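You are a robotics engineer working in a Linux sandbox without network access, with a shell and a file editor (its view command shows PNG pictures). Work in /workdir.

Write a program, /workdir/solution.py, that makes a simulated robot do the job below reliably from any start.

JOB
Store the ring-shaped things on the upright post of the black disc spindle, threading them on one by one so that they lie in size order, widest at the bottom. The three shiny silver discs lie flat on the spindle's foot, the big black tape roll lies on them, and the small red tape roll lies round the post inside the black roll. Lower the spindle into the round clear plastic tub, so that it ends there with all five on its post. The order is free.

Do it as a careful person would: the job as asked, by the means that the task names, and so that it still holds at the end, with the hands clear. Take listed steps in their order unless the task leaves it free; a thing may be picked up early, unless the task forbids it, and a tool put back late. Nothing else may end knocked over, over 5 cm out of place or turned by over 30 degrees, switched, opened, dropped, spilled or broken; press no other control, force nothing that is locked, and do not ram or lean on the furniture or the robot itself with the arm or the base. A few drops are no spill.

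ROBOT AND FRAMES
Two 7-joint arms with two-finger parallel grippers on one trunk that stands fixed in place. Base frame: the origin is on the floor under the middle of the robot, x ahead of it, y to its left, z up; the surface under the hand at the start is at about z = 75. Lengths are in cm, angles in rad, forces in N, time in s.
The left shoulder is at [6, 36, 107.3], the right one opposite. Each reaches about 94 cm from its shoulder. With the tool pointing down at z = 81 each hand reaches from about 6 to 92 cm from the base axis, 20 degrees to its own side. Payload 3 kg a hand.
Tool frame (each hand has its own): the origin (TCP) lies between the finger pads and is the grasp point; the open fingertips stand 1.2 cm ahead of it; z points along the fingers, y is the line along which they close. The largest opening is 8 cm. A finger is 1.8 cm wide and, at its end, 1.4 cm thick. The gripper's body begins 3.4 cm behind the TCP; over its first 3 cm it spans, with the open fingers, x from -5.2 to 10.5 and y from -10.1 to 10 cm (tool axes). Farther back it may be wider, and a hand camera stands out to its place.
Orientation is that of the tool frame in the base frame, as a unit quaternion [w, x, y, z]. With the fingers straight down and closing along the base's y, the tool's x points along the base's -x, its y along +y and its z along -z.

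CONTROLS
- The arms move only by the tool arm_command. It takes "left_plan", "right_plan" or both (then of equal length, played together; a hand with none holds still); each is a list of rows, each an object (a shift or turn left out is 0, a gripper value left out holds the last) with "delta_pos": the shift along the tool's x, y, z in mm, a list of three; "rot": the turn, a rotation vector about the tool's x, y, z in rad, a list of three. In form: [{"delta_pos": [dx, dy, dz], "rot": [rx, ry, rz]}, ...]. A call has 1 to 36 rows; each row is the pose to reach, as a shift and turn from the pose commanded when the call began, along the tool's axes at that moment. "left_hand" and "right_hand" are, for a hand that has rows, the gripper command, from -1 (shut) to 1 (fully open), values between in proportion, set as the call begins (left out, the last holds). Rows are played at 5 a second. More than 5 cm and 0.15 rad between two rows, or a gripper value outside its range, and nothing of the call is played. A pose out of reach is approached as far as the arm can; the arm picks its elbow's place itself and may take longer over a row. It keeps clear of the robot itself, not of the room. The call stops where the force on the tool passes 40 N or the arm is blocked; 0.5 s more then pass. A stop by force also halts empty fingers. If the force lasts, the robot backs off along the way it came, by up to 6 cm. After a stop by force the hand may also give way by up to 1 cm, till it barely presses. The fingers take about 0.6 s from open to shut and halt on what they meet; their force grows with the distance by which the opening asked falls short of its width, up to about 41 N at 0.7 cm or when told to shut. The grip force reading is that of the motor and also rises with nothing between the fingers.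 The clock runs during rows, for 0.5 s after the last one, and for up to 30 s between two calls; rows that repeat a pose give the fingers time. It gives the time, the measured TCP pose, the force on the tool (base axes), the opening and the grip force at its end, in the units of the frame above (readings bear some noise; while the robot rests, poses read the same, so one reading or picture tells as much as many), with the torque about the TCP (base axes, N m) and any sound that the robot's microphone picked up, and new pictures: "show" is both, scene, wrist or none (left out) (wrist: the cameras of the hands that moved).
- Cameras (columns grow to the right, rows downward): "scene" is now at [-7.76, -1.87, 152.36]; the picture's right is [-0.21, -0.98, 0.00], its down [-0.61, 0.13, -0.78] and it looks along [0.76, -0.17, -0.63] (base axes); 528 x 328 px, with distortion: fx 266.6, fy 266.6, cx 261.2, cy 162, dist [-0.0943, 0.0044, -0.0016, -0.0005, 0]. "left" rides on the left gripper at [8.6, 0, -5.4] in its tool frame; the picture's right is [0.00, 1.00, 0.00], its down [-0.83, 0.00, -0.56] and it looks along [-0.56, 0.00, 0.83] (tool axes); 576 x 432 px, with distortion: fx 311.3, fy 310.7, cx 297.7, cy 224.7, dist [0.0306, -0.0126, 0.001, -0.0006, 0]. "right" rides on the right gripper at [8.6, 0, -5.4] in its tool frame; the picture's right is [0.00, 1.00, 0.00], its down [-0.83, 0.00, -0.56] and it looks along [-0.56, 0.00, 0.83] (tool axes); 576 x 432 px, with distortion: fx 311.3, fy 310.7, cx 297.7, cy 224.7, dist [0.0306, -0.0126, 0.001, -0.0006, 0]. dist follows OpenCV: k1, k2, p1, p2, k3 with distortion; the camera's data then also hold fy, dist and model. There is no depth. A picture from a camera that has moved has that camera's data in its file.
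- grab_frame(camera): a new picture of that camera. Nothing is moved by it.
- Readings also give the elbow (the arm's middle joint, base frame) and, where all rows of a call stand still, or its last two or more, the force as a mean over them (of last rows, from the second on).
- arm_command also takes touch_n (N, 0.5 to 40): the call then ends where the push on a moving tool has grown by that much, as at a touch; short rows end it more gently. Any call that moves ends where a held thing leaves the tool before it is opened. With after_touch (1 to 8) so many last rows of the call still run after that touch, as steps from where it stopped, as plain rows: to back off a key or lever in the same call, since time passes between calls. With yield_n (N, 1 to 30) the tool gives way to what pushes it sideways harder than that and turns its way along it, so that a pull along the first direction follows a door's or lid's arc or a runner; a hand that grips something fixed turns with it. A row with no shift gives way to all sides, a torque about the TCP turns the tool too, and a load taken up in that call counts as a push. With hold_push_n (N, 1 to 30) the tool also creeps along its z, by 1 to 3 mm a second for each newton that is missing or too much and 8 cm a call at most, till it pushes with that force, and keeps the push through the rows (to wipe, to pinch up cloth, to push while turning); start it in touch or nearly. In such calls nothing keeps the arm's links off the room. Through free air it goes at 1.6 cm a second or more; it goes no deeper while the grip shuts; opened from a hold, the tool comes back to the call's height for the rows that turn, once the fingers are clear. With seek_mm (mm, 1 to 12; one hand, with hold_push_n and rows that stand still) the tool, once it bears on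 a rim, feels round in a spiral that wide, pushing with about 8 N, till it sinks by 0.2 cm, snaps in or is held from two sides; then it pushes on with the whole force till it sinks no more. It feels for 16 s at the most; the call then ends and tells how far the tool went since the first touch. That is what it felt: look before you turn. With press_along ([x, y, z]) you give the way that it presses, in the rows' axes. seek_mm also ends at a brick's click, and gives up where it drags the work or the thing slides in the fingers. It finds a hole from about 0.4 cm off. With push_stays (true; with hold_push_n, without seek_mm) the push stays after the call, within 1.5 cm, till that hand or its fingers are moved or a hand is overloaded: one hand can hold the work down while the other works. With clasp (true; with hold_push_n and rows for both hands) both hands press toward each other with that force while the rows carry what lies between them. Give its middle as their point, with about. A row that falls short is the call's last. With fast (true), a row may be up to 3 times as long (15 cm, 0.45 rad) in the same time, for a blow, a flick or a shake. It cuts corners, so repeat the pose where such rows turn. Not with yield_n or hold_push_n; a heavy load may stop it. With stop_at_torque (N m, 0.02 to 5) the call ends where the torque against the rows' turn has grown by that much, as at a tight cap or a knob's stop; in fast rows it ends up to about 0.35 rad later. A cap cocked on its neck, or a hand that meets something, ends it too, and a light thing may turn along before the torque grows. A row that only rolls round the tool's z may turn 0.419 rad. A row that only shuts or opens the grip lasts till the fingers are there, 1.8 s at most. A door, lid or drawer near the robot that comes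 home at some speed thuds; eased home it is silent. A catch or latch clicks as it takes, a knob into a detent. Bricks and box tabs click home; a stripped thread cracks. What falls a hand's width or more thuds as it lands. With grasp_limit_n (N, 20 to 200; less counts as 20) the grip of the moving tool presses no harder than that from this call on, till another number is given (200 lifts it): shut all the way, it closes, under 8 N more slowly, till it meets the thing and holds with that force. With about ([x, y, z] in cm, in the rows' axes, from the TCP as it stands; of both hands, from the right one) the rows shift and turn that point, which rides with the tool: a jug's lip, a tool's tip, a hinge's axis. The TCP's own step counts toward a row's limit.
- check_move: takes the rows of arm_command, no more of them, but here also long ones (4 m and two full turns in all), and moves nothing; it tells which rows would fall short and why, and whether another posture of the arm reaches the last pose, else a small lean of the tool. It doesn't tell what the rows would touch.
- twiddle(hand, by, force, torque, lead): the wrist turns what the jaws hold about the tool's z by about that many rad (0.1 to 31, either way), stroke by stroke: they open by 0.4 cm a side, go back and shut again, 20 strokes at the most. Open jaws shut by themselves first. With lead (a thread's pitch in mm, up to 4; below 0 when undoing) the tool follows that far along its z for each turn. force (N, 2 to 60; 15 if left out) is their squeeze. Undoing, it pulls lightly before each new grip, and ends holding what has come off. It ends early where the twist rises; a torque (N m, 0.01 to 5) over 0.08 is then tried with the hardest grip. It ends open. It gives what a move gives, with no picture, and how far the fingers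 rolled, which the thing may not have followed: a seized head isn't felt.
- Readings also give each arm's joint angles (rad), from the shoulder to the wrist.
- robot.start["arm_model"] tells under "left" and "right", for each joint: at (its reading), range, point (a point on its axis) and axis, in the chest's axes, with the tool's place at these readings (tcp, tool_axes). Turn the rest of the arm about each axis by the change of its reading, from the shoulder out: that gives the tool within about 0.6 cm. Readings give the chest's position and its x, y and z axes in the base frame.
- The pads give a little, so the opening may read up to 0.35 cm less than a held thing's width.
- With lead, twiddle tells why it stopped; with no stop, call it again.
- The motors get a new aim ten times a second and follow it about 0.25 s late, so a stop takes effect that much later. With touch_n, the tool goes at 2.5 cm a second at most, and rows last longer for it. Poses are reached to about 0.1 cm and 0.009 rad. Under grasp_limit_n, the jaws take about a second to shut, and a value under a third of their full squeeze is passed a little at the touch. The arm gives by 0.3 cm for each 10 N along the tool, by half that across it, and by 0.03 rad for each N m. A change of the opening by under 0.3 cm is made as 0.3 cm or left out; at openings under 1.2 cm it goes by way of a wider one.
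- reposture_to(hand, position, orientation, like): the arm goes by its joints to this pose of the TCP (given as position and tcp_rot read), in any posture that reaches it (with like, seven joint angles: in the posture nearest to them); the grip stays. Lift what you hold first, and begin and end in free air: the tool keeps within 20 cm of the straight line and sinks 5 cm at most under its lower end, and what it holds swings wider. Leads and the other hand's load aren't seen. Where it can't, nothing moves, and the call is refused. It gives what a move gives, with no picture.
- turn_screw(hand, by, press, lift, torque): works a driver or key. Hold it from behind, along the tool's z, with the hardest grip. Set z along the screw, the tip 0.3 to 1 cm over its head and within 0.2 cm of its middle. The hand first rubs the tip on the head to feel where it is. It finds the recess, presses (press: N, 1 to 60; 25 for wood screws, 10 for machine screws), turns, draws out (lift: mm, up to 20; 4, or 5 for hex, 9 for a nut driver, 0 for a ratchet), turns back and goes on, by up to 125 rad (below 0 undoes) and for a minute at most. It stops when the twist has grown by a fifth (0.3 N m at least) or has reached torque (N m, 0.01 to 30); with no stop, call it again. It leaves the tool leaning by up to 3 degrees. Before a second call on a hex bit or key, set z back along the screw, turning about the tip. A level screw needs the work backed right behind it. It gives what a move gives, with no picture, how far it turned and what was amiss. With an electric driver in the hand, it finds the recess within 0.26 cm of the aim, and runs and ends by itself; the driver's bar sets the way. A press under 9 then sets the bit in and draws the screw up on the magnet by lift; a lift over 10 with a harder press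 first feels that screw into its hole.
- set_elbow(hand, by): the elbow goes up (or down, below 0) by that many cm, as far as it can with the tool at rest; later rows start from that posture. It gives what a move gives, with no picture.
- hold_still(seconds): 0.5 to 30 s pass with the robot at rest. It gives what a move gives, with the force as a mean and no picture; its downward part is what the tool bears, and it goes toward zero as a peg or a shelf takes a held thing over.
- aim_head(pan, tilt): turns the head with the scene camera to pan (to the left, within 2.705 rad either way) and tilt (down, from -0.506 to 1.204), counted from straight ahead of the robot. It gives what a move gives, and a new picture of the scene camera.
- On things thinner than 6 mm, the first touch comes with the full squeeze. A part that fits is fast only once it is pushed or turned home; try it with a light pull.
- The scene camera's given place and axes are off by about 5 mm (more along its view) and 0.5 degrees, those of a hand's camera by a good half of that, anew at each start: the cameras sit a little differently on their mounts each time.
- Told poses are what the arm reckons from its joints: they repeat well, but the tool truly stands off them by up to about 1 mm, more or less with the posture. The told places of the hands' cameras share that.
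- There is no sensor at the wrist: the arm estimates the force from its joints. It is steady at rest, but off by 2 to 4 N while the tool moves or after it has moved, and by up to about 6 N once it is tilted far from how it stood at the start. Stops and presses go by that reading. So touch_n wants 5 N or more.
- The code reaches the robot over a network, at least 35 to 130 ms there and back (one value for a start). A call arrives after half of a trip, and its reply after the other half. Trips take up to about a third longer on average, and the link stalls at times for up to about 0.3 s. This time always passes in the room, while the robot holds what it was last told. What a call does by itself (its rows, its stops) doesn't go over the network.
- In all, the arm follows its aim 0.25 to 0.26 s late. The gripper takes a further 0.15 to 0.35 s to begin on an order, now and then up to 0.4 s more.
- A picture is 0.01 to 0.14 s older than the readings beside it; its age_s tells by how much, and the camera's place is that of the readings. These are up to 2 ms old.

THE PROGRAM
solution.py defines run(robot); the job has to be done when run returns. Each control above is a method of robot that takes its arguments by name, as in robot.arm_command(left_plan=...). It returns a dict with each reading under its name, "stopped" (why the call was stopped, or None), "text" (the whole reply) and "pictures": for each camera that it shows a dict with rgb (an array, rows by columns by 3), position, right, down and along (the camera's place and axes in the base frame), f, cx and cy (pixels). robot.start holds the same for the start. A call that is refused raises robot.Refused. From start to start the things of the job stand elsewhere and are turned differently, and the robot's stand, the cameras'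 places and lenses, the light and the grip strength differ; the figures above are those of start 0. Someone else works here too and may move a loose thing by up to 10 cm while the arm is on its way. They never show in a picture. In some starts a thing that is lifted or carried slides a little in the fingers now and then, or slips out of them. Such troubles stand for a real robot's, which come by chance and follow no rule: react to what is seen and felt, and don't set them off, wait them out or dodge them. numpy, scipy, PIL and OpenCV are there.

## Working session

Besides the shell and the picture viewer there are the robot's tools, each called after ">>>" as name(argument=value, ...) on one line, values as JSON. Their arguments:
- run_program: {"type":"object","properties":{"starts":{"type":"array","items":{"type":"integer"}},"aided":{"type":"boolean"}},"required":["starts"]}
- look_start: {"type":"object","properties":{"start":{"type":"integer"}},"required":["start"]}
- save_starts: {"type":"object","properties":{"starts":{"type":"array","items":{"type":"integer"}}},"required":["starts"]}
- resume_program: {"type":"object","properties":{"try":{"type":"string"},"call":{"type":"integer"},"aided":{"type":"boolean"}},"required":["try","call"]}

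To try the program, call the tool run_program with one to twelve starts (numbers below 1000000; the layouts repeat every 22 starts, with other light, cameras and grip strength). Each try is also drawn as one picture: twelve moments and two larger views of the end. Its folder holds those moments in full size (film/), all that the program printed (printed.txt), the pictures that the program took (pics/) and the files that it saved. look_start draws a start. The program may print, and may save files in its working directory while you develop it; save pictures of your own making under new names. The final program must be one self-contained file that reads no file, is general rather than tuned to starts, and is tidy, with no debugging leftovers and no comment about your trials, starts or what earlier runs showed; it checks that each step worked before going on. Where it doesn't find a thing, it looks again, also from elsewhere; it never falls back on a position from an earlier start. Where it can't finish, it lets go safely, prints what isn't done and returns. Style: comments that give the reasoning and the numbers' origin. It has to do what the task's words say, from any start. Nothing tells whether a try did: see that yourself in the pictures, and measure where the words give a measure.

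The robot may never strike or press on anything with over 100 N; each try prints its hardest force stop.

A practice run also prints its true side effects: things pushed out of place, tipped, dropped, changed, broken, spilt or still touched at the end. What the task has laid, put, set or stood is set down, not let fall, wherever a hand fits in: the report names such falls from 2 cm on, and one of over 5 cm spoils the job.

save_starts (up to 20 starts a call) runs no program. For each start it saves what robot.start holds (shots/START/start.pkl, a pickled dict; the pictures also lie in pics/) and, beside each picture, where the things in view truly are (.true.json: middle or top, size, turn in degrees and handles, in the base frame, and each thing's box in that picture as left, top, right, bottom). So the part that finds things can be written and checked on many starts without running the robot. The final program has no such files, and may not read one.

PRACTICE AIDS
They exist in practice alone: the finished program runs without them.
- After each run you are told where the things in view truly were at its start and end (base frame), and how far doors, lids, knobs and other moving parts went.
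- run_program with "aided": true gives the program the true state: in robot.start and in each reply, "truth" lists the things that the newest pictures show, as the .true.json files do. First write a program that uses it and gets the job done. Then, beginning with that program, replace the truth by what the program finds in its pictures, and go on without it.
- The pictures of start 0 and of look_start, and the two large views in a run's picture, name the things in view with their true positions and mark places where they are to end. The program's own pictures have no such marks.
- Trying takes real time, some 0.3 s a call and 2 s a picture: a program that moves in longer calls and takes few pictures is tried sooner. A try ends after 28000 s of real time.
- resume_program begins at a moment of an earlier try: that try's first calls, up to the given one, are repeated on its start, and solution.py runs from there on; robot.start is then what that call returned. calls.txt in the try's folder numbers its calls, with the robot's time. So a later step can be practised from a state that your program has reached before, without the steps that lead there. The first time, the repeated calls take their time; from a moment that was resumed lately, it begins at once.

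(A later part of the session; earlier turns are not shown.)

```bash
cd /workdir && grep -E "see|MISS|STEP|Setback" runs/034_start37/log.txt | sed 's/Sight(place=array//; s/np.float64//; s/pic[0-9]* //' | cut -c1-140; grep -E "^    #(2[2-4]|49|5[01]|7[6-8]) " runs/034_start37/log.txt | cut -c1-80
```

```text
STEP #0 survey cpu 1
STEP #18 move_roll ('black', array([59.54, -3.33, 75.  ])) [ 59.89 -44.    75.  ] cpu 20
  see #21 black [59.55 -3.39 75.63] moved 0.06 score 0.98 true [59.4, -3.1] z74.7 tilt 7 err 0.32
Setback: stopped in row 4 (right hand): the held thing left the tool; the commanded pose is now the measured one
STEP #26 survey cpu 21
STEP #44 move_roll ('black', array([59.78, -3.54, 75.  ])) [ 59.88 -44.    75.  ] cpu 40
  see #47 black [59.8  -3.62 75.57] moved 0.08 score 0.99 true [59.6, -3.3] z74.7 tilt 6 err 0.38
Setback: stopped in row 13 (right hand): the held thing left the tool; the commanded pose is now the measured one
STEP #53 survey cpu 41
STEP #71 move_roll ('red', array([55.36, 10.41, 75.  ])) [54.14  2.91 75.96] cpu 59
  see #75 red [55.47 10.49 75.64] moved 0.14 score 0.79 true [55.4, 10.3] z74.8 tilt 168 err 0.21
Setback: stopped in row 11 (left hand): the held thing left the tool; the commanded pose is now the measured one
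STEP #80 survey cpu 60
STEP #98 move_roll ('red', array([57.63, 11.37, 75.  ])) [54.19  2.87 75.96] cpu 80
  see #102 red [57.66 11.31 75.52] moved 0.06 score 0.83 true [57.6, 11.2] z74.9 tilt 171 err 0.13
  see #106 red [54.28  2.92 88.08] moved 0.05 score 0.88 true [54.2, 2.9] z87.6 tilt 171 err 0.08
  see #106 post [54.23  2.82 75.  ] moved 0.07 score 1.00 true [54.2, 2.9] z75.0 tilt 0 err 0.09
  see #114 red [54.15  2.7  75.91] moved 0.14 score 0.90 true [54.2, 2.7] z75.9 tilt 180 err 0.05
  see #114 stack [54.07  2.84 75.  ] moved 0.16 score 0.89 true [54.2, 2.9] z75.0 tilt 0 err 0.14
STEP #114 move_roll ('black', array([ 59.22, -42.75,  75.  ])) [54.07  2.84 75.96] cpu 82
  see #118 black [ 59.16 -42.71  75.02] moved 0.07 score 0.97 true [59.2, -42.6] z75.0 tilt 0 err 0.12
Setback: INJECTED drop of black 0.0 cm before the end, 13.2 up
STEP #125 survey cpu 83
  MISS #146 red [50.81  0.93 75.96] [0.41 0.27] ([50.6 ,  0.81, 76.41]), score=(0.3264344262295082)) true [53.5, 2.0] z75.9 tilt 180 err 2.8
  MISS #148 red [50.81  0.93 75.96] [0.46 0.23] ([50.64,  0.84, 76.24]), score=(0.0)) true [53.5, 2.0] z75.9 tilt 180 err 2.89
  MISS #150 red [50.81  0.93 75.96] [0.41 0.27] ([50.73,  1.15, 76.62]), score=(0.3264344262295082)) true [53.5, 2.0] z75.9 tilt 180 err 2.8
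STEP #150 move_roll ('black', array([50.81,  0.93, 75.96])) [57.82 44.   75.  ] cpu 105
  MISS #153 black [50.81  0.93 75.96] [0.45 0.24 0.3 ] ([50.92,  0.97, 76.06]), score=(0.2980335702033815)) true [51.4, 1.2] z75.1 tilt 16 e
Setback: the black roll is not where it was expected
STEP #155 survey cpu 107
  MISS #194 red [51.02  0.97 75.96] [0.49 0.08] ([51.07,  0.94, 75.8 ]), score=(0.24672131147540982)) true [53.5, 2.0] z75.9 tilt 180 err 2.
  MISS #196 red [51.02  0.97 75.96] [0.52 0.1 ] ([51.19,  0.97, 76.09]), score=(0.0)) true [53.5, 2.0] z75.9 tilt 180 err 2.68
  MISS #198 red [51.02  0.97 75.96] [0.44 0.25] ([51.18,  0.84, 75.55]), score=(0.0)) true [53.5, 2.0] z75.9 tilt 180 err 2.68
STEP #198 move_roll ('black', array([51.02,  0.97, 75.96])) [57.81 44.   75.  ] cpu 166
  see #201 black [50.85  0.93 76.96] moved 0.18 score 0.92 true [51.4, 1.2] z75.1 tilt 16 err 0.62
  see #206 black [55.51 44.09 77.31] moved 0.35 score 0.88 true [56.1, 44.2] z75.9 tilt 14 err 0.60
  see #214 red [52.31  1.01 75.91] moved 1.29 score 0.89 true [52.4, 1.0] z75.9 tilt 180 err 0.09
  see #214 stack [52.77  1.33 75.  ] moved 1.78 score 0.93 true [52.9, 1.4] z75.0 tilt 0 err 0.15
STEP #214 move_roll ('red', array([52.31,  1.01, 75.91])) [52.77  1.33 75.96] cpu 169
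  see #217 red [52.34  1.   75.99] moved 0.04 score 0.85 true [52.4, 1.0] z75.9 tilt 180 err 0.06
  see #221 red [52.87  1.29 88.2 ] moved 0.14 score 1.00 true [52.8, 1.3] z88.1 tilt 179 err 0.07
  see #221 post [52.93  1.35 75.  ] moved 0.16 score 1.00 true [52.9, 1.4] z75.0 tilt 0 err 0.05
  see #229 red [52.88  1.41 75.89] moved 0.08 score 0.89 true [53.0, 1.4] z75.9 tilt 180 err 0.12
  see #229 stack [52.74  1.33 75.  ] moved 0.19 score 0.94 true [52.9, 1.4] z75.0 tilt 0 err 0.18
STEP #229 move_roll ('black', array([57.81, 44.  , 75.  ])) [52.74  1.33 75.96] cpu 171
  see #232 black [57.85 43.61 75.04] moved 0.39 score 0.99 true [57.8, 43.6] z75.0 tilt 0 err 0.05
  see #237 black [50.83  0.63 88.17] moved 0.16 score 1.00 true [50.8, 0.7] z88.1 tilt 0 err 0.08
  see #237 post [52.89  1.28 75.  ] moved 0.16 score 0.97 true [52.9, 1.4] z75.0 tilt 0 err 0.12
  see #246 red [52.91  1.38 75.87] moved 0.05 score 0.87 true [53.0, 1.4] z75.9 tilt 180 err 0.09
  see #246 black [52.75  1.29 76.09] moved 0.14 score 0.95 true [52.9, 1.3] z75.9 tilt 0 err 0.15
  see #246 shaded post [52.86  1.34 75.  ] moved 0.07 score 0.93 true [52.9, 1.4] z75.0 tilt 0 err 0.07
STEP #246 lower_into_tub cpu 173
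  see #250 tub [ 61.5  -25.68  75.  ] moved 0.04 score 0.88 true [61.5, -25.6] z75.0 tilt 0 err 0.08
  see #254 red [53.04  1.33 75.85] moved 0.13 score 0.81 true [53.0, 1.4] z75.9 tilt 180 err 0.07
  see #254 black [52.87  1.17 76.13] moved 0.17 score 0.94 true [52.9, 1.3] z75.9 tilt 0 err 0.13
  see #254 shaded post [52.98  1.3  75.  ] moved 0.13 score 0.80 true [52.9, 1.4] z75.0 tilt 0 err 0.13
  see #257 black [52.91  1.22 75.95] moved 0.06 score 0.88 true [52.9, 1.3] z75.9 tilt 0 err 0.08
  see #259 black [ 61.3  -25.77  86.75] moved 0.07 score 0.82 true [61.3, -25.6] z86.6 tilt 0 err 0.17
  see #266 tub [ 61.09 -25.44  75.  ] moved 0.48 score 0.76 true [61.1, -25.4] z75.0 tilt 0 err 0.04
  see #266 red [ 61.21 -25.33  76.31] moved 0.10 score 0.81 true [61.2, -25.3] z76.3 tilt 180 err 0.03
  see #266 black [ 61.1  -25.45  76.33] moved 0.17 score 0.96 true [61.1, -25.4] z76.3 tilt 0 err 0.05
  see #266 shaded post [ 61.21 -25.35  75.35] moved 0.15 score 0.90 true [61.1, -25.4] z75.4 tilt 0 err 0.12
    #22 arm r p[64.07, -4.97, 79.92] F[-1.6, -1.3, 0.2] w3.99   
    #23 arm r p[64.06, -4.95, 79.93] F[-1.1, -1.0, 0.2] w1.89   
    #24 arm r p[63.99, -4.93, 85.28] F[-1.0, -1.1, -0.4] w0.0 stopped in row 4 (
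    #49 arm r p[64.34, -5.14, 79.81] F[-1.7, -1.2, 0.2] w1.93   
    #50 arm r p[64.06, -33.81, 88.69] F[-2.4, 0.7, -1.9] w1.87   
    #51 arm r p[63.86, -46.04, 81.52] F[-1.5, 0.4, -0.9] w0.0 stopped in row 13 
    #76 arm l p[55.6, 10.8, 77.42] F[0.6, -0.8, -1.2] w7.98   
    #77 arm l p[55.59, 10.82, 77.37] F[0.1, -0.6, -1.2] w6.11   
    #78 arm l p[55.2, 9.12, 89.87] F[0.9, -1.8, -2.0] w1.11 stopped in row 11 (l
```

```bash
cd /workdir && cat mk.sh && ./mk.sh && wc -l solution.py parts/*.py && awk 'length>120' solution.py | head; grep -n -i -E "inject|debug|dbg|truth|trial|start [0-9]" solution.py | head
```

```text
#!/bin/sh
# mk.sh [d]: build solution.py from parts (d: with debug wrapper)
cd /workdir; cat parts/p1_head.py parts/p2_vision.py parts/p2b_survey.py parts/p3_arm.py parts/p4_desk.py parts/p5_job.py > solution.py
[ "$1" = d ] && cat parts/debug.py >> solution.py
python -c "import ast;ast.parse(open('/workdir/solution.py').read())"
  1320 solution.py
    68 parts/base0.py
    48 parts/debug.py
    14 parts/inject1.py
    22 parts/inject2.py
    68 parts/p1_head.py
   280 parts/p2_vision.py
    82 parts/p2b_survey.py
   208 parts/p3_arm.py
   188 parts/p4_desk.py
   494 parts/p5_job.py
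     3 parts/view0.py
  2795 total
```

```bash
cd /workdir && cat parts/p5_job.py
```

```text
# --------------------------------------------------------------------------------------------
# The job
# --------------------------------------------------------------------------------------------

# Views of the left half of the desk (mirrored for the right): x and y looked at, distance, yaw
# and lean. All are steep, as the desk glares at low angles; the spread of yaws calibrates.
OVERVIEWS = [(62, 8, 33, 90, 34), (62, 25, 42, 0, 15), (62, 38, 36, -60, 34), (62, 20, 33, -130, 36)]
MORE_OVERVIEWS = [(52, 0, 36, 60, 30), (72, 15, 38, 30, 25), (66, 52, 38, 0, 25), (50, 35, 34, -100, 34)]
SLIDE_LEAN = 20.0  # upright fingertips chatter and lose the disc; leant ones drag it smoothly
ROLL_LEAN = 46.0  # the post then passes between the hand's body and its camera
DISC_PITCH = 8.0  # lifts a level hand's wrist clear of the robot's mounting plate
DISC_HOLD = 5.5  # from the TCP to the disc's middle: the pads cover 1.7 cm of its rim
POST_HOLD = 9.0  # the post is held this high: its top stays 1.4 cm short of the hand's body
LOOK_HEIGHT = 25.0  # from a TCP this high, the post's top shows against the rolls' light insides
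POST_TOP = DESK_Z + HEIGHT["spindle"]
# How far a thing can slide down in the fingers before it is out of them; it is carried that much above things.
ROLL_SLACK, POST_SLACK = 2.2, 3.3
# How a roll is held: the red one across, the black one, wider than the jaws, by one of its walls.
RollGrip = namedtuple("RollGrip", [
    "walls", "height",  # the TCP's possible places beside the roll's middle, and above its underside
    "width", "opening", "loose",  # the fingers' opening in the hold, before it and after it
    "short",  # the roll halts about this far before the post, so that the inner finger does not hide that
    "off_centre"])  # how far off the post it may lie: the play in what goes round it, less the error of seeing
ROLL_GRIP = {"red": RollGrip((0.0,), 1.7, 6.2, 8.0, 8.0, 0.0, 0.45),
             "black": RollGrip((-4.8, 4.8), 4.3, 2.1, 4.0, 3.2, 2.8, 0.4)}
# The foot's way into the tub: aside from the tub's middle, above its rim, and tilt. The low edge dips in well
# inside the rim and goes on to the wall, which centres the tub from up to 0.45 cm off; then the high edge follows.
TUB_ENTRY = [(-1.3, 1.5, 6), (-1.3, 0.25, 6), (0.0, 0.2, 6), (0.45, 0.1, 6), (0.55, -1.2, 6), (0.4, -1.6, 0)]
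MOST_STEPS, MOST_SETBACKS = 25, 20  # without a setback the job takes about 11 steps


def level_axes(arm, pitch):
    """Fingers pointing ahead and closing vertically, with the camera toward the robot's middle."""
    return turn("y", pitch) @ np.array([[0, -arm.side, 0], [0, 0, -arm.side], [1, 0, 0]]).T


def overhead(arm, target, distance):
    """The pose that looks straight down on the target, with the hand on the arm's own side of it."""
    return viewpoint(target, distance, attitude(90 * arm.side, CAMERA_SLANT))


def roll_pose(kind, place, yaw, wall):
    """The pose that holds a roll; the lowest corner of the leant pads is 0.3 cm ahead of the TCP."""
    return Pose(place + turn("z", yaw) @ [0.3, wall, ROLL_GRIP[kind].height], attitude(yaw, ROLL_LEAN))


class Job:
    def __init__(self, robot):
        self.arms = [Arm(robot, hand) for hand in HANDS]
        self.desk = None
        self.threaded = 0
        self.setbacks = 0
        self.seen_in_tub = False
        self.chance = np.random.default_rng(0)

    def other(self, arm):
        return self.arms[1 - self.arms.index(arm)]

    def nearer_arm(self, thing):
        return self.arms[0 if thing.place[1] > 0 else 1]

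    @property
    def stack_z(self):
        """The height on which the rolls come to lie."""
        return self.desk.spindle.place[2] + FOOT_HEIGHT + self.threaded * HEIGHT["disc"]

    @property
    def spindle_outline(self):
        return "stack" if self.threaded == DISC_COUNT else "spindle"

    # ---- looking over the desk

    def take_overviews(self, overviews):
        """Pictures by both hands; after a setback the viewpoints vary, in case something was hidden."""
        views = []
        for arm in self.arms:
            self.other(arm).park()
            for x, y, distance, yaw, lean in overviews:
                target = at_height([x, y * arm.side] + self.chance.uniform(-3, 3, 2) * (self.setbacks > 1), DESK_Z)
                arm.travel(viewpoint(target, distance, attitude(yaw * arm.side, lean)))
                views.append((arm.hand, arm.look()))
        return views

    def recognise(self, views):
        """The job's things in the views, without the discs that are on the post."""
        def found(kind, lookalike=None):
            return [sight.place for sight in find_in_all(views, kind)
                    if lookalike not in places or apart(sight.place, places[lookalike]) > 4]

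        places = {}
        for kind in ("red", "black", "tub"):
            if candidates := found(kind):
                places[kind] = candidates[0]
        if spindles := found(self.spindle_outline, "black"):
            places["spindle"] = spindles[0]
        if "black" in places and self.threaded == DISC_COUNT:
            # The black roll may hide the spindle and the red one; uncover() shows whether they are there.
            spindle = places.setdefault("spindle", places["black"].copy())
            if apart(spindle, places["black"]) < RADIUS["spindle"] + RADIUS["black"]:
                places.setdefault("red", spindle.copy())
        discs = found("disc", "spindle")[:DISC_COUNT - self.threaded]
        return [Thing(*item) for item in places.items()] + [Thing("disc", place) for place in discs]

    def survey(self):
        """Find everything anew, from further viewpoints if something is missing."""
        hand_views = []
        for overviews in (OVERVIEWS, MORE_OVERVIEWS):
            hand_views += self.take_overviews(overviews)
            views = [view for _, view in hand_views]
            things = self.recognise(views)
            if len(things) + self.threaded == DISC_COUNT + len(SINGLE_KINDS):
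                break
        needed = {*SINGLE_KINDS, *["disc"] * (DISC_COUNT - self.threaded)}  # one disc may cover another
        for kind in needed - {thing.kind for thing in things}:
            raise Setback(f"no {NAME[kind]} was found on the desk", weight=5)
        if self.desk is None:
            fixes, places = calibrate(hand_views, [(thing.kind, thing.place) for thing in things])
            for arm, fix in zip(self.arms, fixes):
                arm.camera_fix = fix
            things = [Thing(thing.kind, place) for thing, place in zip(things, places)]
        self.desk = desk = Desk(desk_edge(views), things, covered_spots(views))
        if desk.is_round_post(desk.tub):
            desk.spindle.place[2] += TUB_FLOOR
        for roll in desk.load[1:]:
            roll.place[2] = self.stack_z
        if desk.load[1:]:
            self.uncover()

    def uncover(self):
        """Measure what is round the post. A black roll that has fallen askew and hides it is laid aside."""
        desk = self.desk
        try:
            self.inspect(self.nearer_arm(desk.spindle))
        except Setback:
            if desk.is_round_post(desk.tub) or not desk.is_over_foot(desk.black):
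                raise
            self.lay_aside(desk.black)

    def measure_load(self, view):
        """Measure the spindle and the rolls round its post in a view from high above."""
        desk = self.desk
        spindle, *rolls = desk.load
        for roll in rolls:
            roll.place = locate(view, roll.kind, roll.place, free_height=True)
        kind = "shaded post" if desk.black in rolls else self.spindle_outline
        spindle.place = locate(view, kind, spindle.place)

    def inspect(self, arm):
        """Measure the load from above, and from two more sides if the light spoils a view."""
        self.other(arm).park()
        for yaw in (0, 50, -50):
            with suppress(Setback):
                arm.travel(Pose(self.desk.spindle.place + LOOK_HEIGHT * UP, attitude(yaw, 0)))
                return self.measure_load(arm.look())
        raise Setback("the spindle and its rolls are not where they were expected", weight=3)

    def approach(self, ways, opening, handled, hover):
        """Choose among ways (cost, poses), and bring a hand over the first pose. Gives the arm and the poses.

        The costs rank room for the hand first, then working on its own side, then a small turn of the wrist.
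        """
        options = []
        for cost, poses in ways:
            cost += sum(self.desk.crowding(pose, opening, handled) for pose in poses)
            cost += 0.3 * min(self.setbacks, 5) * self.chance.random()  # so that a bad choice does not repeat
            middle = np.mean([pose.position[1] for pose in poses])
            options += [(cost + 0.5 * max(0.0, -arm.side * middle), arm, poses) for arm in self.arms]
        for _, arm, poses in sorted(options, key=lambda option: option[0]):
            joints = arm.linkage.posture(poses)
            if joints is not None:
                self.other(arm).park()
                arm.travel(raised(poses[0], hover), joints, opening)
                return arm, poses
        raise Setback(f"no hand reaches the {NAME[handled[0].kind]}")

    # ---- the discs

    def slide(self, disc, goal):
        """Drag a disc to the goal with the shut fingertips on its middle."""
        def pressing(place, axes):
            return Pose(place + HEIGHT["disc"] * UP - axes @ [-0.9, 0.0, 1.2], axes)  # the tips' low edge

        heading = (goal - disc.place) / np.linalg.norm(goal - disc.place)
        ways = [(1 - heading @ turn("z", yaw)[:, 0],
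                 [pressing(place, attitude(yaw, SLIDE_LEAN)) for place in np.linspace(disc.place, goal, 4)])
                for yaw in range(60, 301, 15)]
        arm, poses = self.approach(ways, 0.0, [disc], hover=4.5)
        axes = poses[0].axes
        disc.place = locate(arm.look(), "disc", disc.place)
        for _ in range(3):
            contact = pressing(disc.place, axes)
            arm.follow([raised(contact, 1.2)], step=1.0, touch=GUARD)
            touched = arm.follow([raised(contact, -0.8)], step=0.2, touch=FEEL)
            if not touched or arm.position[2] > contact.position[2] + 0.8:
                raise Setback("the fingertips did not meet the disc at its height")
            depth = arm.position[2] - 0.25  # about 8 N more, from the arm's give
            arm.move_to_height(depth)
            # A disc that was moved at the last moment must not be pushed off the desk.
            stroke = goal - locate(arm.look(), "pressed disc", disc.place)
            arm.move(at_height(arm.position + 1.09 * stroke, depth), step=0.7)  # the disc lags by about a tenth
            arm.follow([raised(arm.pose, 5.0)])
            disc.place = locate(arm.look(), "disc", goal, reach=3.0)
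            if apart(disc.place, goal) < 0.5:
                return

    def watch_post(self, watcher):
        """Measure the spindle from straight above, by the post's own top where that shows well."""
        view, spindle = watcher.look(), self.desk.spindle
        spindle.place = locate(view, self.spindle_outline, spindle.place)
        top = check(view, "post", spindle.place)
        if self.threaded and top.score > 0.8 and apart(top.place, spindle.place) < 0.2:
            spindle.place = top.place
        return view

    def thread(self, disc):
        """Take an overhanging disc by its rim and lay it on the foot, with the other hand watching."""
        desk = self.desk
        holder = self.arms[0 if disc.place[1] > desk.spindle.place[1] else 1]
        watcher = self.other(holder)
        self.take_disc(holder, watcher, disc)
        self.enter_post(holder, watcher)
        try:
            self.lay_disc(holder)
        finally:
            self.threaded += holder.trail is None  # a disc that slips out on the post is threaded too
        desk.things.remove(disc)
        top = check(self.watch_post(watcher), "disc", at_height(desk.spindle.place, self.stack_z), free_height=True)
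        if abs(top.place[2] - self.stack_z) > 0.9:  # one that hangs on the post stays where it was let go
            raise Setback("the disc does not lie flat on the foot")
        watcher.park()
        holder.park()

    def take_disc(self, holder, watcher, disc):
        """Turn the hand on its side above the desk, lower it in front of the edge and grip the disc's rim."""
        desk = self.desk
        # Far from the middle the fingers point a little outward, which keeps the wrist off the shoulder.
        outward = turn("z", 1.5 * holder.side * max(0.0, holder.side * disc.place[1] - 18))
        pitched, ahead = outward @ level_axes(holder, DISC_PITCH), outward[:, 0]
        # At this height the lower of the open fingers passes 0.5 cm under the disc.
        grasp_z, opening = DESK_Z + 1.9, 4.8

        watcher.park()
        holder.rise()
        entry = Pose(at_height(desk.behind_edge(15 * holder.side, 7.0), FREE_Z + 2), level_axes(holder, DISC_PITCH))
        holder.swing(entry, holder.linkage.solve(entry, SIDE_JOINTS)[0])
        way_in = [Pose(at_height(desk.behind_edge(disc.place[1], -0.5), DESK_Z + 12), pitched),
                  Pose(at_height(disc.place - 8 * ahead, DESK_Z + 6), pitched)]  # the tips 0.8 cm from the rim
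        holder.way_out = [entry]
        holder.follow(way_in, opening=opening)
        holder.way_out += way_in
        holder.move_to_height(grasp_z, step=1.5)
        holder.way_out.append(holder.pose)

        watcher.travel(overhead(watcher, 0.6 * desk.spindle.place + 0.4 * disc.place, 36.0))  # both are in view
        view = watcher.look()
        for thing in (disc, desk.spindle):
            expected, thing.place = thing.place, locate(view, thing.kind, thing.place)
            if apart(thing.place, expected) > 0.6:  # twice what two views of a thing at rest differ by
                raise Setback(f"the {NAME[thing.kind]} has left its place at the edge")
        if holder.move(at_height(disc.place - DISC_HOLD * ahead, grasp_z), step=1.0, touch=GUARD):
            raise Setback("the fingers met something on their way round the disc's rim")
        holder.take(HEIGHT["disc"], opening)  # too thin to feel: the watcher's next look proves the hold

    def enter_post(self, holder, watcher):
        """Bring the held disc's hole, which has only 0.1 cm of play, over the post's flat top."""
        level = level_axes(holder, 0.0)
        reach = np.array([DISC_HOLD, 0.0, 0.0])
        # After two misses, the aim goes round the measured place at 0.08 cm.
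        for nudge in np.vstack([np.zeros((2, 3)), 0.08 * spokes(6)]):
            post = self.desk.spindle.place
            beside = post - reach + [0, 13 * holder.side, 0]  # from here the disc hides none of the foot
            holder.follow([Pose(at_height(holder.position, max(holder.position[2], DESK_Z + 2) + 1.5), holder.axes),
                           Pose(at_height(beside, POST_TOP + 1.5), level)], step=1.5)
            watcher.follow([overhead(watcher, post, 30.0)])
            self.watch_post(watcher)
            aim = at_height(self.desk.spindle.place, POST_TOP + 0.6) + nudge
            holder.follow([Pose(aim - reach + 0.9 * UP, level), Pose(aim - reach, level)], step=1.5)
            for _ in range(4):
                middle = locate(watcher.look(), "disc", at_height(aim, holder.position[2]), 2.5, free_height=True)
                reach = at_height(middle - holder.position, 0.0)
                if apart(middle, aim) < 0.07:
                    break
                holder.move(aim - reach, level)
            if not holder.move_to_height(POST_TOP - 1.0, step=0.15, touch=FEEL):
                return
        raise Setback("the disc's hole did not find the post")

    def lay_disc(self, holder):
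        """Follow the disc down the post, open the fingers a little and draw them out."""
        middle = at_height(self.desk.spindle.place, holder.position[2])
        reach, pitched = (middle - holder.position) @ holder.axes, level_axes(holder, DISC_PITCH)
        holder.loose_opening = 1.3  # a narrower opening is reached by way of a wider one
        # The lower finger reaches 1.7 cm under the TCP, and half the opening more when it opens.
        low = Pose(at_height(middle - pitched @ reach, self.stack_z + 2.45), pitched)
        if holder.follow([raised(low, 3.0), low], step=0.5, touch=GUARD):
            raise Setback("the disc stuck on the post")
        holder.release()
        holder.move(low.position - [3.0, 0, 0], step=0.5)
        holder.way_out[1:] = [raised(holder.pose, 6.0)]

    # ---- the rolls

    def move_roll(self, roll, goal):
        """Lay a roll at the goal, which is on the desk or on the discs round the post."""
        desk, grip = self.desk, ROLL_GRIP[roll.kind]
        ways = [(0.005 * abs(yaw - 180) + 0.01 * abs(twist),
                 [roll_pose(roll.kind, roll.place, yaw, wall), roll_pose(roll.kind, goal, yaw + twist, wall)])
                for yaw, twist, wall in product(range(60, 301, 15), (0, -40, 40, -80, 80), grip.walls)]
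        arm, (grasp, laying) = self.approach(ways, grip.opening, [roll], hover=4.0)
        offset = grasp.position - roll.place
        roll.place = locate(arm.look(), roll.kind, roll.place, free_height=True)
        grasp = Pose(at_height(roll.place, max(DESK_Z, roll.place[2])) + offset, grasp.axes)
        if arm.follow([raised(grasp, 3.0), grasp], step=0.5, touch=GUARD):
            raise Setback(f"the hand met something on its way to the {NAME[roll.kind]}")
        arm.take(grip.width, grip.loose)
        hold = (roll.place - arm.position) @ arm.axes

        short = Pose(laying.position - grip.short * at_height(laying.axes[:, 2], 0.0), laying.axes)
        arm.follow(desk.plan_carry(arm.pose, short, [roll], ROLL_SLACK), step=1.5)
        view = arm.look()  # it shows the roll as it now sits in the fingers, and the post through it
        held = locate(view, roll.kind, arm.position + arm.axes @ hold, free_height=True)
        if apart(goal, desk.spindle.place) < 1:
            desk.spindle.place = locate(view, "post", desk.spindle.place, reach=1.0)
            goal = at_height(desk.spindle.place, goal[2])
        laying = Pose(arm.position + goal - held, arm.axes)
        arm.move(at_height(laying.position, arm.position[2]), step=1.0)
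        self.set_down(arm, laying, ROLL_SLACK)
        roll.place = goal
        arm.follow([raised(arm.pose, 12.0)], step=1.0)
        self.inspect(arm)

    def lay_aside(self, roll):
        self.move_roll(roll, self.desk.spot_aside(roll))

    @staticmethod
    def set_down(arm, pose, slack):
        """Lower a held thing till it stands, and let go unless that is more than slack above the pose."""
        if not arm.follow([raised(pose, 0.5)], step=0.5, touch=GUARD):
            arm.follow([raised(pose, -0.6)], step=0.2, touch=FEEL + 1)
        if arm.position[2] > pose.position[2] + slack:
            raise Setback("a thing that was being set down met something too early")
        arm.release()

    # ---- the spindle

    def take_spindle(self, goal):
        """Grip the post from above, with a hand that also reaches the goal."""
        desk = self.desk
        ways = [(0.005 * abs(yaw), [Pose(end + POST_HOLD * UP, attitude(yaw, 0)) for end in (desk.spindle.place, goal)])
                for yaw in range(-90, 91, 15)]
        hover = LOOK_HEIGHT - POST_HOLD if desk.load[1:] else 5.0
        arm, _ = self.approach(ways, 4.0, [*desk.load, desk.tub], hover)
        self.measure_load(arm.look())
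        grasp = Pose(desk.spindle.place + POST_HOLD * UP, arm.axes)
        if arm.follow([raised(grasp, 4.0), grasp], step=0.5, touch=GUARD):
            raise Setback("the hand met something on its way to the post")
        arm.take(2 * POST_RADIUS, 4.0)
        return arm

    def move_spindle(self, stand):
        desk, arm = self.desk, self.take_spindle(stand)
        standing = Pose(stand + POST_HOLD * UP, arm.axes)
        arm.follow(desk.plan_carry(arm.pose, standing, desk.load, POST_SLACK), step=1.5)
        self.set_down(arm, standing, POST_SLACK)
        arm.follow([raised(standing, 5.0)], step=1.5)
        desk.spindle.place = locate(arm.look(), "spindle", stand)

    def lower_into_tub(self):
        """Carry the loaded spindle into the tub, then measure from above how everything lies there."""
        desk, viewer = self.desk, self.nearer_arm(self.desk.tub)
        self.other(viewer).park()
        viewer.travel(viewpoint(desk.tub.place, 30.0, attitude(0, 25)))
        desk.tub.place = locate(viewer.look(), "tub", desk.tub.place)

        floor = desk.tub.place + TUB_FLOOR * UP
        arm = self.take_spindle(floor)
        standing = Pose(floor + POST_HOLD * UP, arm.axes)
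        seated = locate(arm.look(), "black", desk.black.place, free_height=True) - arm.position
        arm.follow(desk.plan_carry(arm.pose, standing, desk.load, POST_SLACK), step=1.5)
        entered = self.enter_tub(arm, seated)
        self.set_down(arm, Pose(at_height(entered, standing.position[2]), standing.axes), POST_SLACK)

        arm.move_to_height(floor[2] + LOOK_HEIGHT, step=1.5)
        view = arm.look()
        desk.tub.place = locate(view, "tub", desk.tub.place)
        shift = desk.tub.place + TUB_FLOOR * UP - desk.spindle.place
        for thing in desk.load:
            thing.place = thing.place + shift
        self.measure_load(view)

    def enter_tub(self, arm, seated):
        """Bring the foot inside the rim; it has under 0.2 cm of play, so it enters tilted, low edge first.

        seated is where the black roll was from the TCP before the lift. Gives the TCP's position.
        """
        over, across = arm.pose, arm.axes[:, 1]
        rim = self.desk.tub.place + HEIGHT["tub"] * UP
        for _ in range(3):
            slid = (arm.position + seated - locate(arm.look(), "black", arm.position + seated, free_height=True))[2]
            hold = POST_HOLD + slid * (slid > 0.2)  # less is within the error of the measurement
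            poses = []
            for aside, height, tilt in TUB_ENTRY:
                axes = turn(np.cross(UP, across), tilt) @ over.axes
                poses.append(Pose(rim + aside * across + height * UP - hold * axes[:, 2], axes))
            arm.follow(poses[:1], step=1.0)
            if not arm.follow(poses[1:], step=0.2, touch=FEEL + 1):
                return poses[-1].position
            arm.follow([over], step=1.0)
        raise Setback("the spindle met the tub's rim")

    # ---- the order of the steps

    def lies_well(self, roll):
        """Whether a roll lies flat on the discs, and near enough to the post for what goes round it."""
        desk = self.desk
        enclosed = desk.is_round_post(desk.tub if roll is desk.black else desk.black)
        centred = desk.is_round_post(roll) if enclosed else desk.off_post(roll) < ROLL_GRIP[roll.kind].off_centre
        return centred and roll.place[2] < self.stack_z + 0.6

    def left_to_do(self):
        desk = self.desk
        if desk is None:
            return ["nothing was moved"]
        tasks = [f"the {NAME[roll.kind]} is not in its place" for roll in (desk.red, desk.black)
                 if not self.lies_well(roll)]
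        if self.threaded < DISC_COUNT:
            tasks.insert(0, f"{DISC_COUNT - self.threaded} of the discs are not on the post")
        return tasks if self.seen_in_tub else [*tasks, "the spindle was not seen standing in the tub"]

    def advance_discs(self):
        """Thread a disc, or do what comes nearest to that: fetch one, move the spindle, make room."""
        desk = self.desk
        if desk.spindle_is_at_edge():
            clear = RADIUS["disc"] + RADIUS["spindle"] + 0.15  # a disc that touches the foot might lift it
            if ready := [disc for disc in desk.discs if desk.can_take(disc) and desk.off_post(disc) > clear]:
                return self.thread(min(ready, key=desk.off_post))
            if slide := desk.plan_fetch():
                return self.slide(*slide)
        stand, slides = desk.plan_stand()
        if slides:
            return self.slide(*slides[0])
        if stand is not None and apart(stand, desk.spindle.place) > 0.9:
            return self.move_spindle(stand)
        return self.lay_aside(min((desk.red, desk.black), key=lambda roll: abs(roll.place[1])))

    def step(self):
        """Do what the state of the desk calls for next."""
        desk = self.desk
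        amiss = [roll for roll in (desk.red, desk.black) if not self.lies_well(roll)]
        if desk.discs:
            self.advance_discs()
        elif self.threaded < DISC_COUNT:
            self.survey()
        elif amiss and desk.is_over_foot(desk.black):  # it may lean, or rest on the red one
            self.lay_aside(desk.black)
        elif amiss:
            self.move_roll(amiss[0], at_height(desk.spindle.place, self.stack_z))
        else:
            self.lower_into_tub()

    def withdraw(self):
        """Put back whatever is held and take both hands clear; a watching hand leaves first."""
        for arm in sorted(self.arms, key=lambda arm: len(arm.way_out)):
            for action in (arm.put_back, arm.park):
                try:
                    action()
                except (Setback, arm.robot.Refused) as trouble:
                    print(f"While the {arm.hand} hand withdrew: {trouble}")

    def work(self):
        """From a fresh survey on, step until the spindle is seen in the tub."""
        self.survey()
        for _ in range(MOST_STEPS):
            if self.desk.is_round_post(self.desk.tub):
                self.seen_in_tub = True
                return
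            self.step()
        raise Setback("the steps go round in a circle", weight=10)


def run(robot):
    job = Job(robot)
    while not job.seen_in_tub and job.setbacks <= MOST_SETBACKS:
        try:
            job.work()
        except (Setback, robot.Refused) as trouble:
            print(f"Setback: {trouble}")
            job.setbacks += getattr(trouble, "weight", 1)
        finally:
            job.withdraw()
    tasks = job.left_to_do()
    print("Not done: " + "; ".join(tasks) if tasks else "Done: the spindle is in the tub with all five on its post")
```

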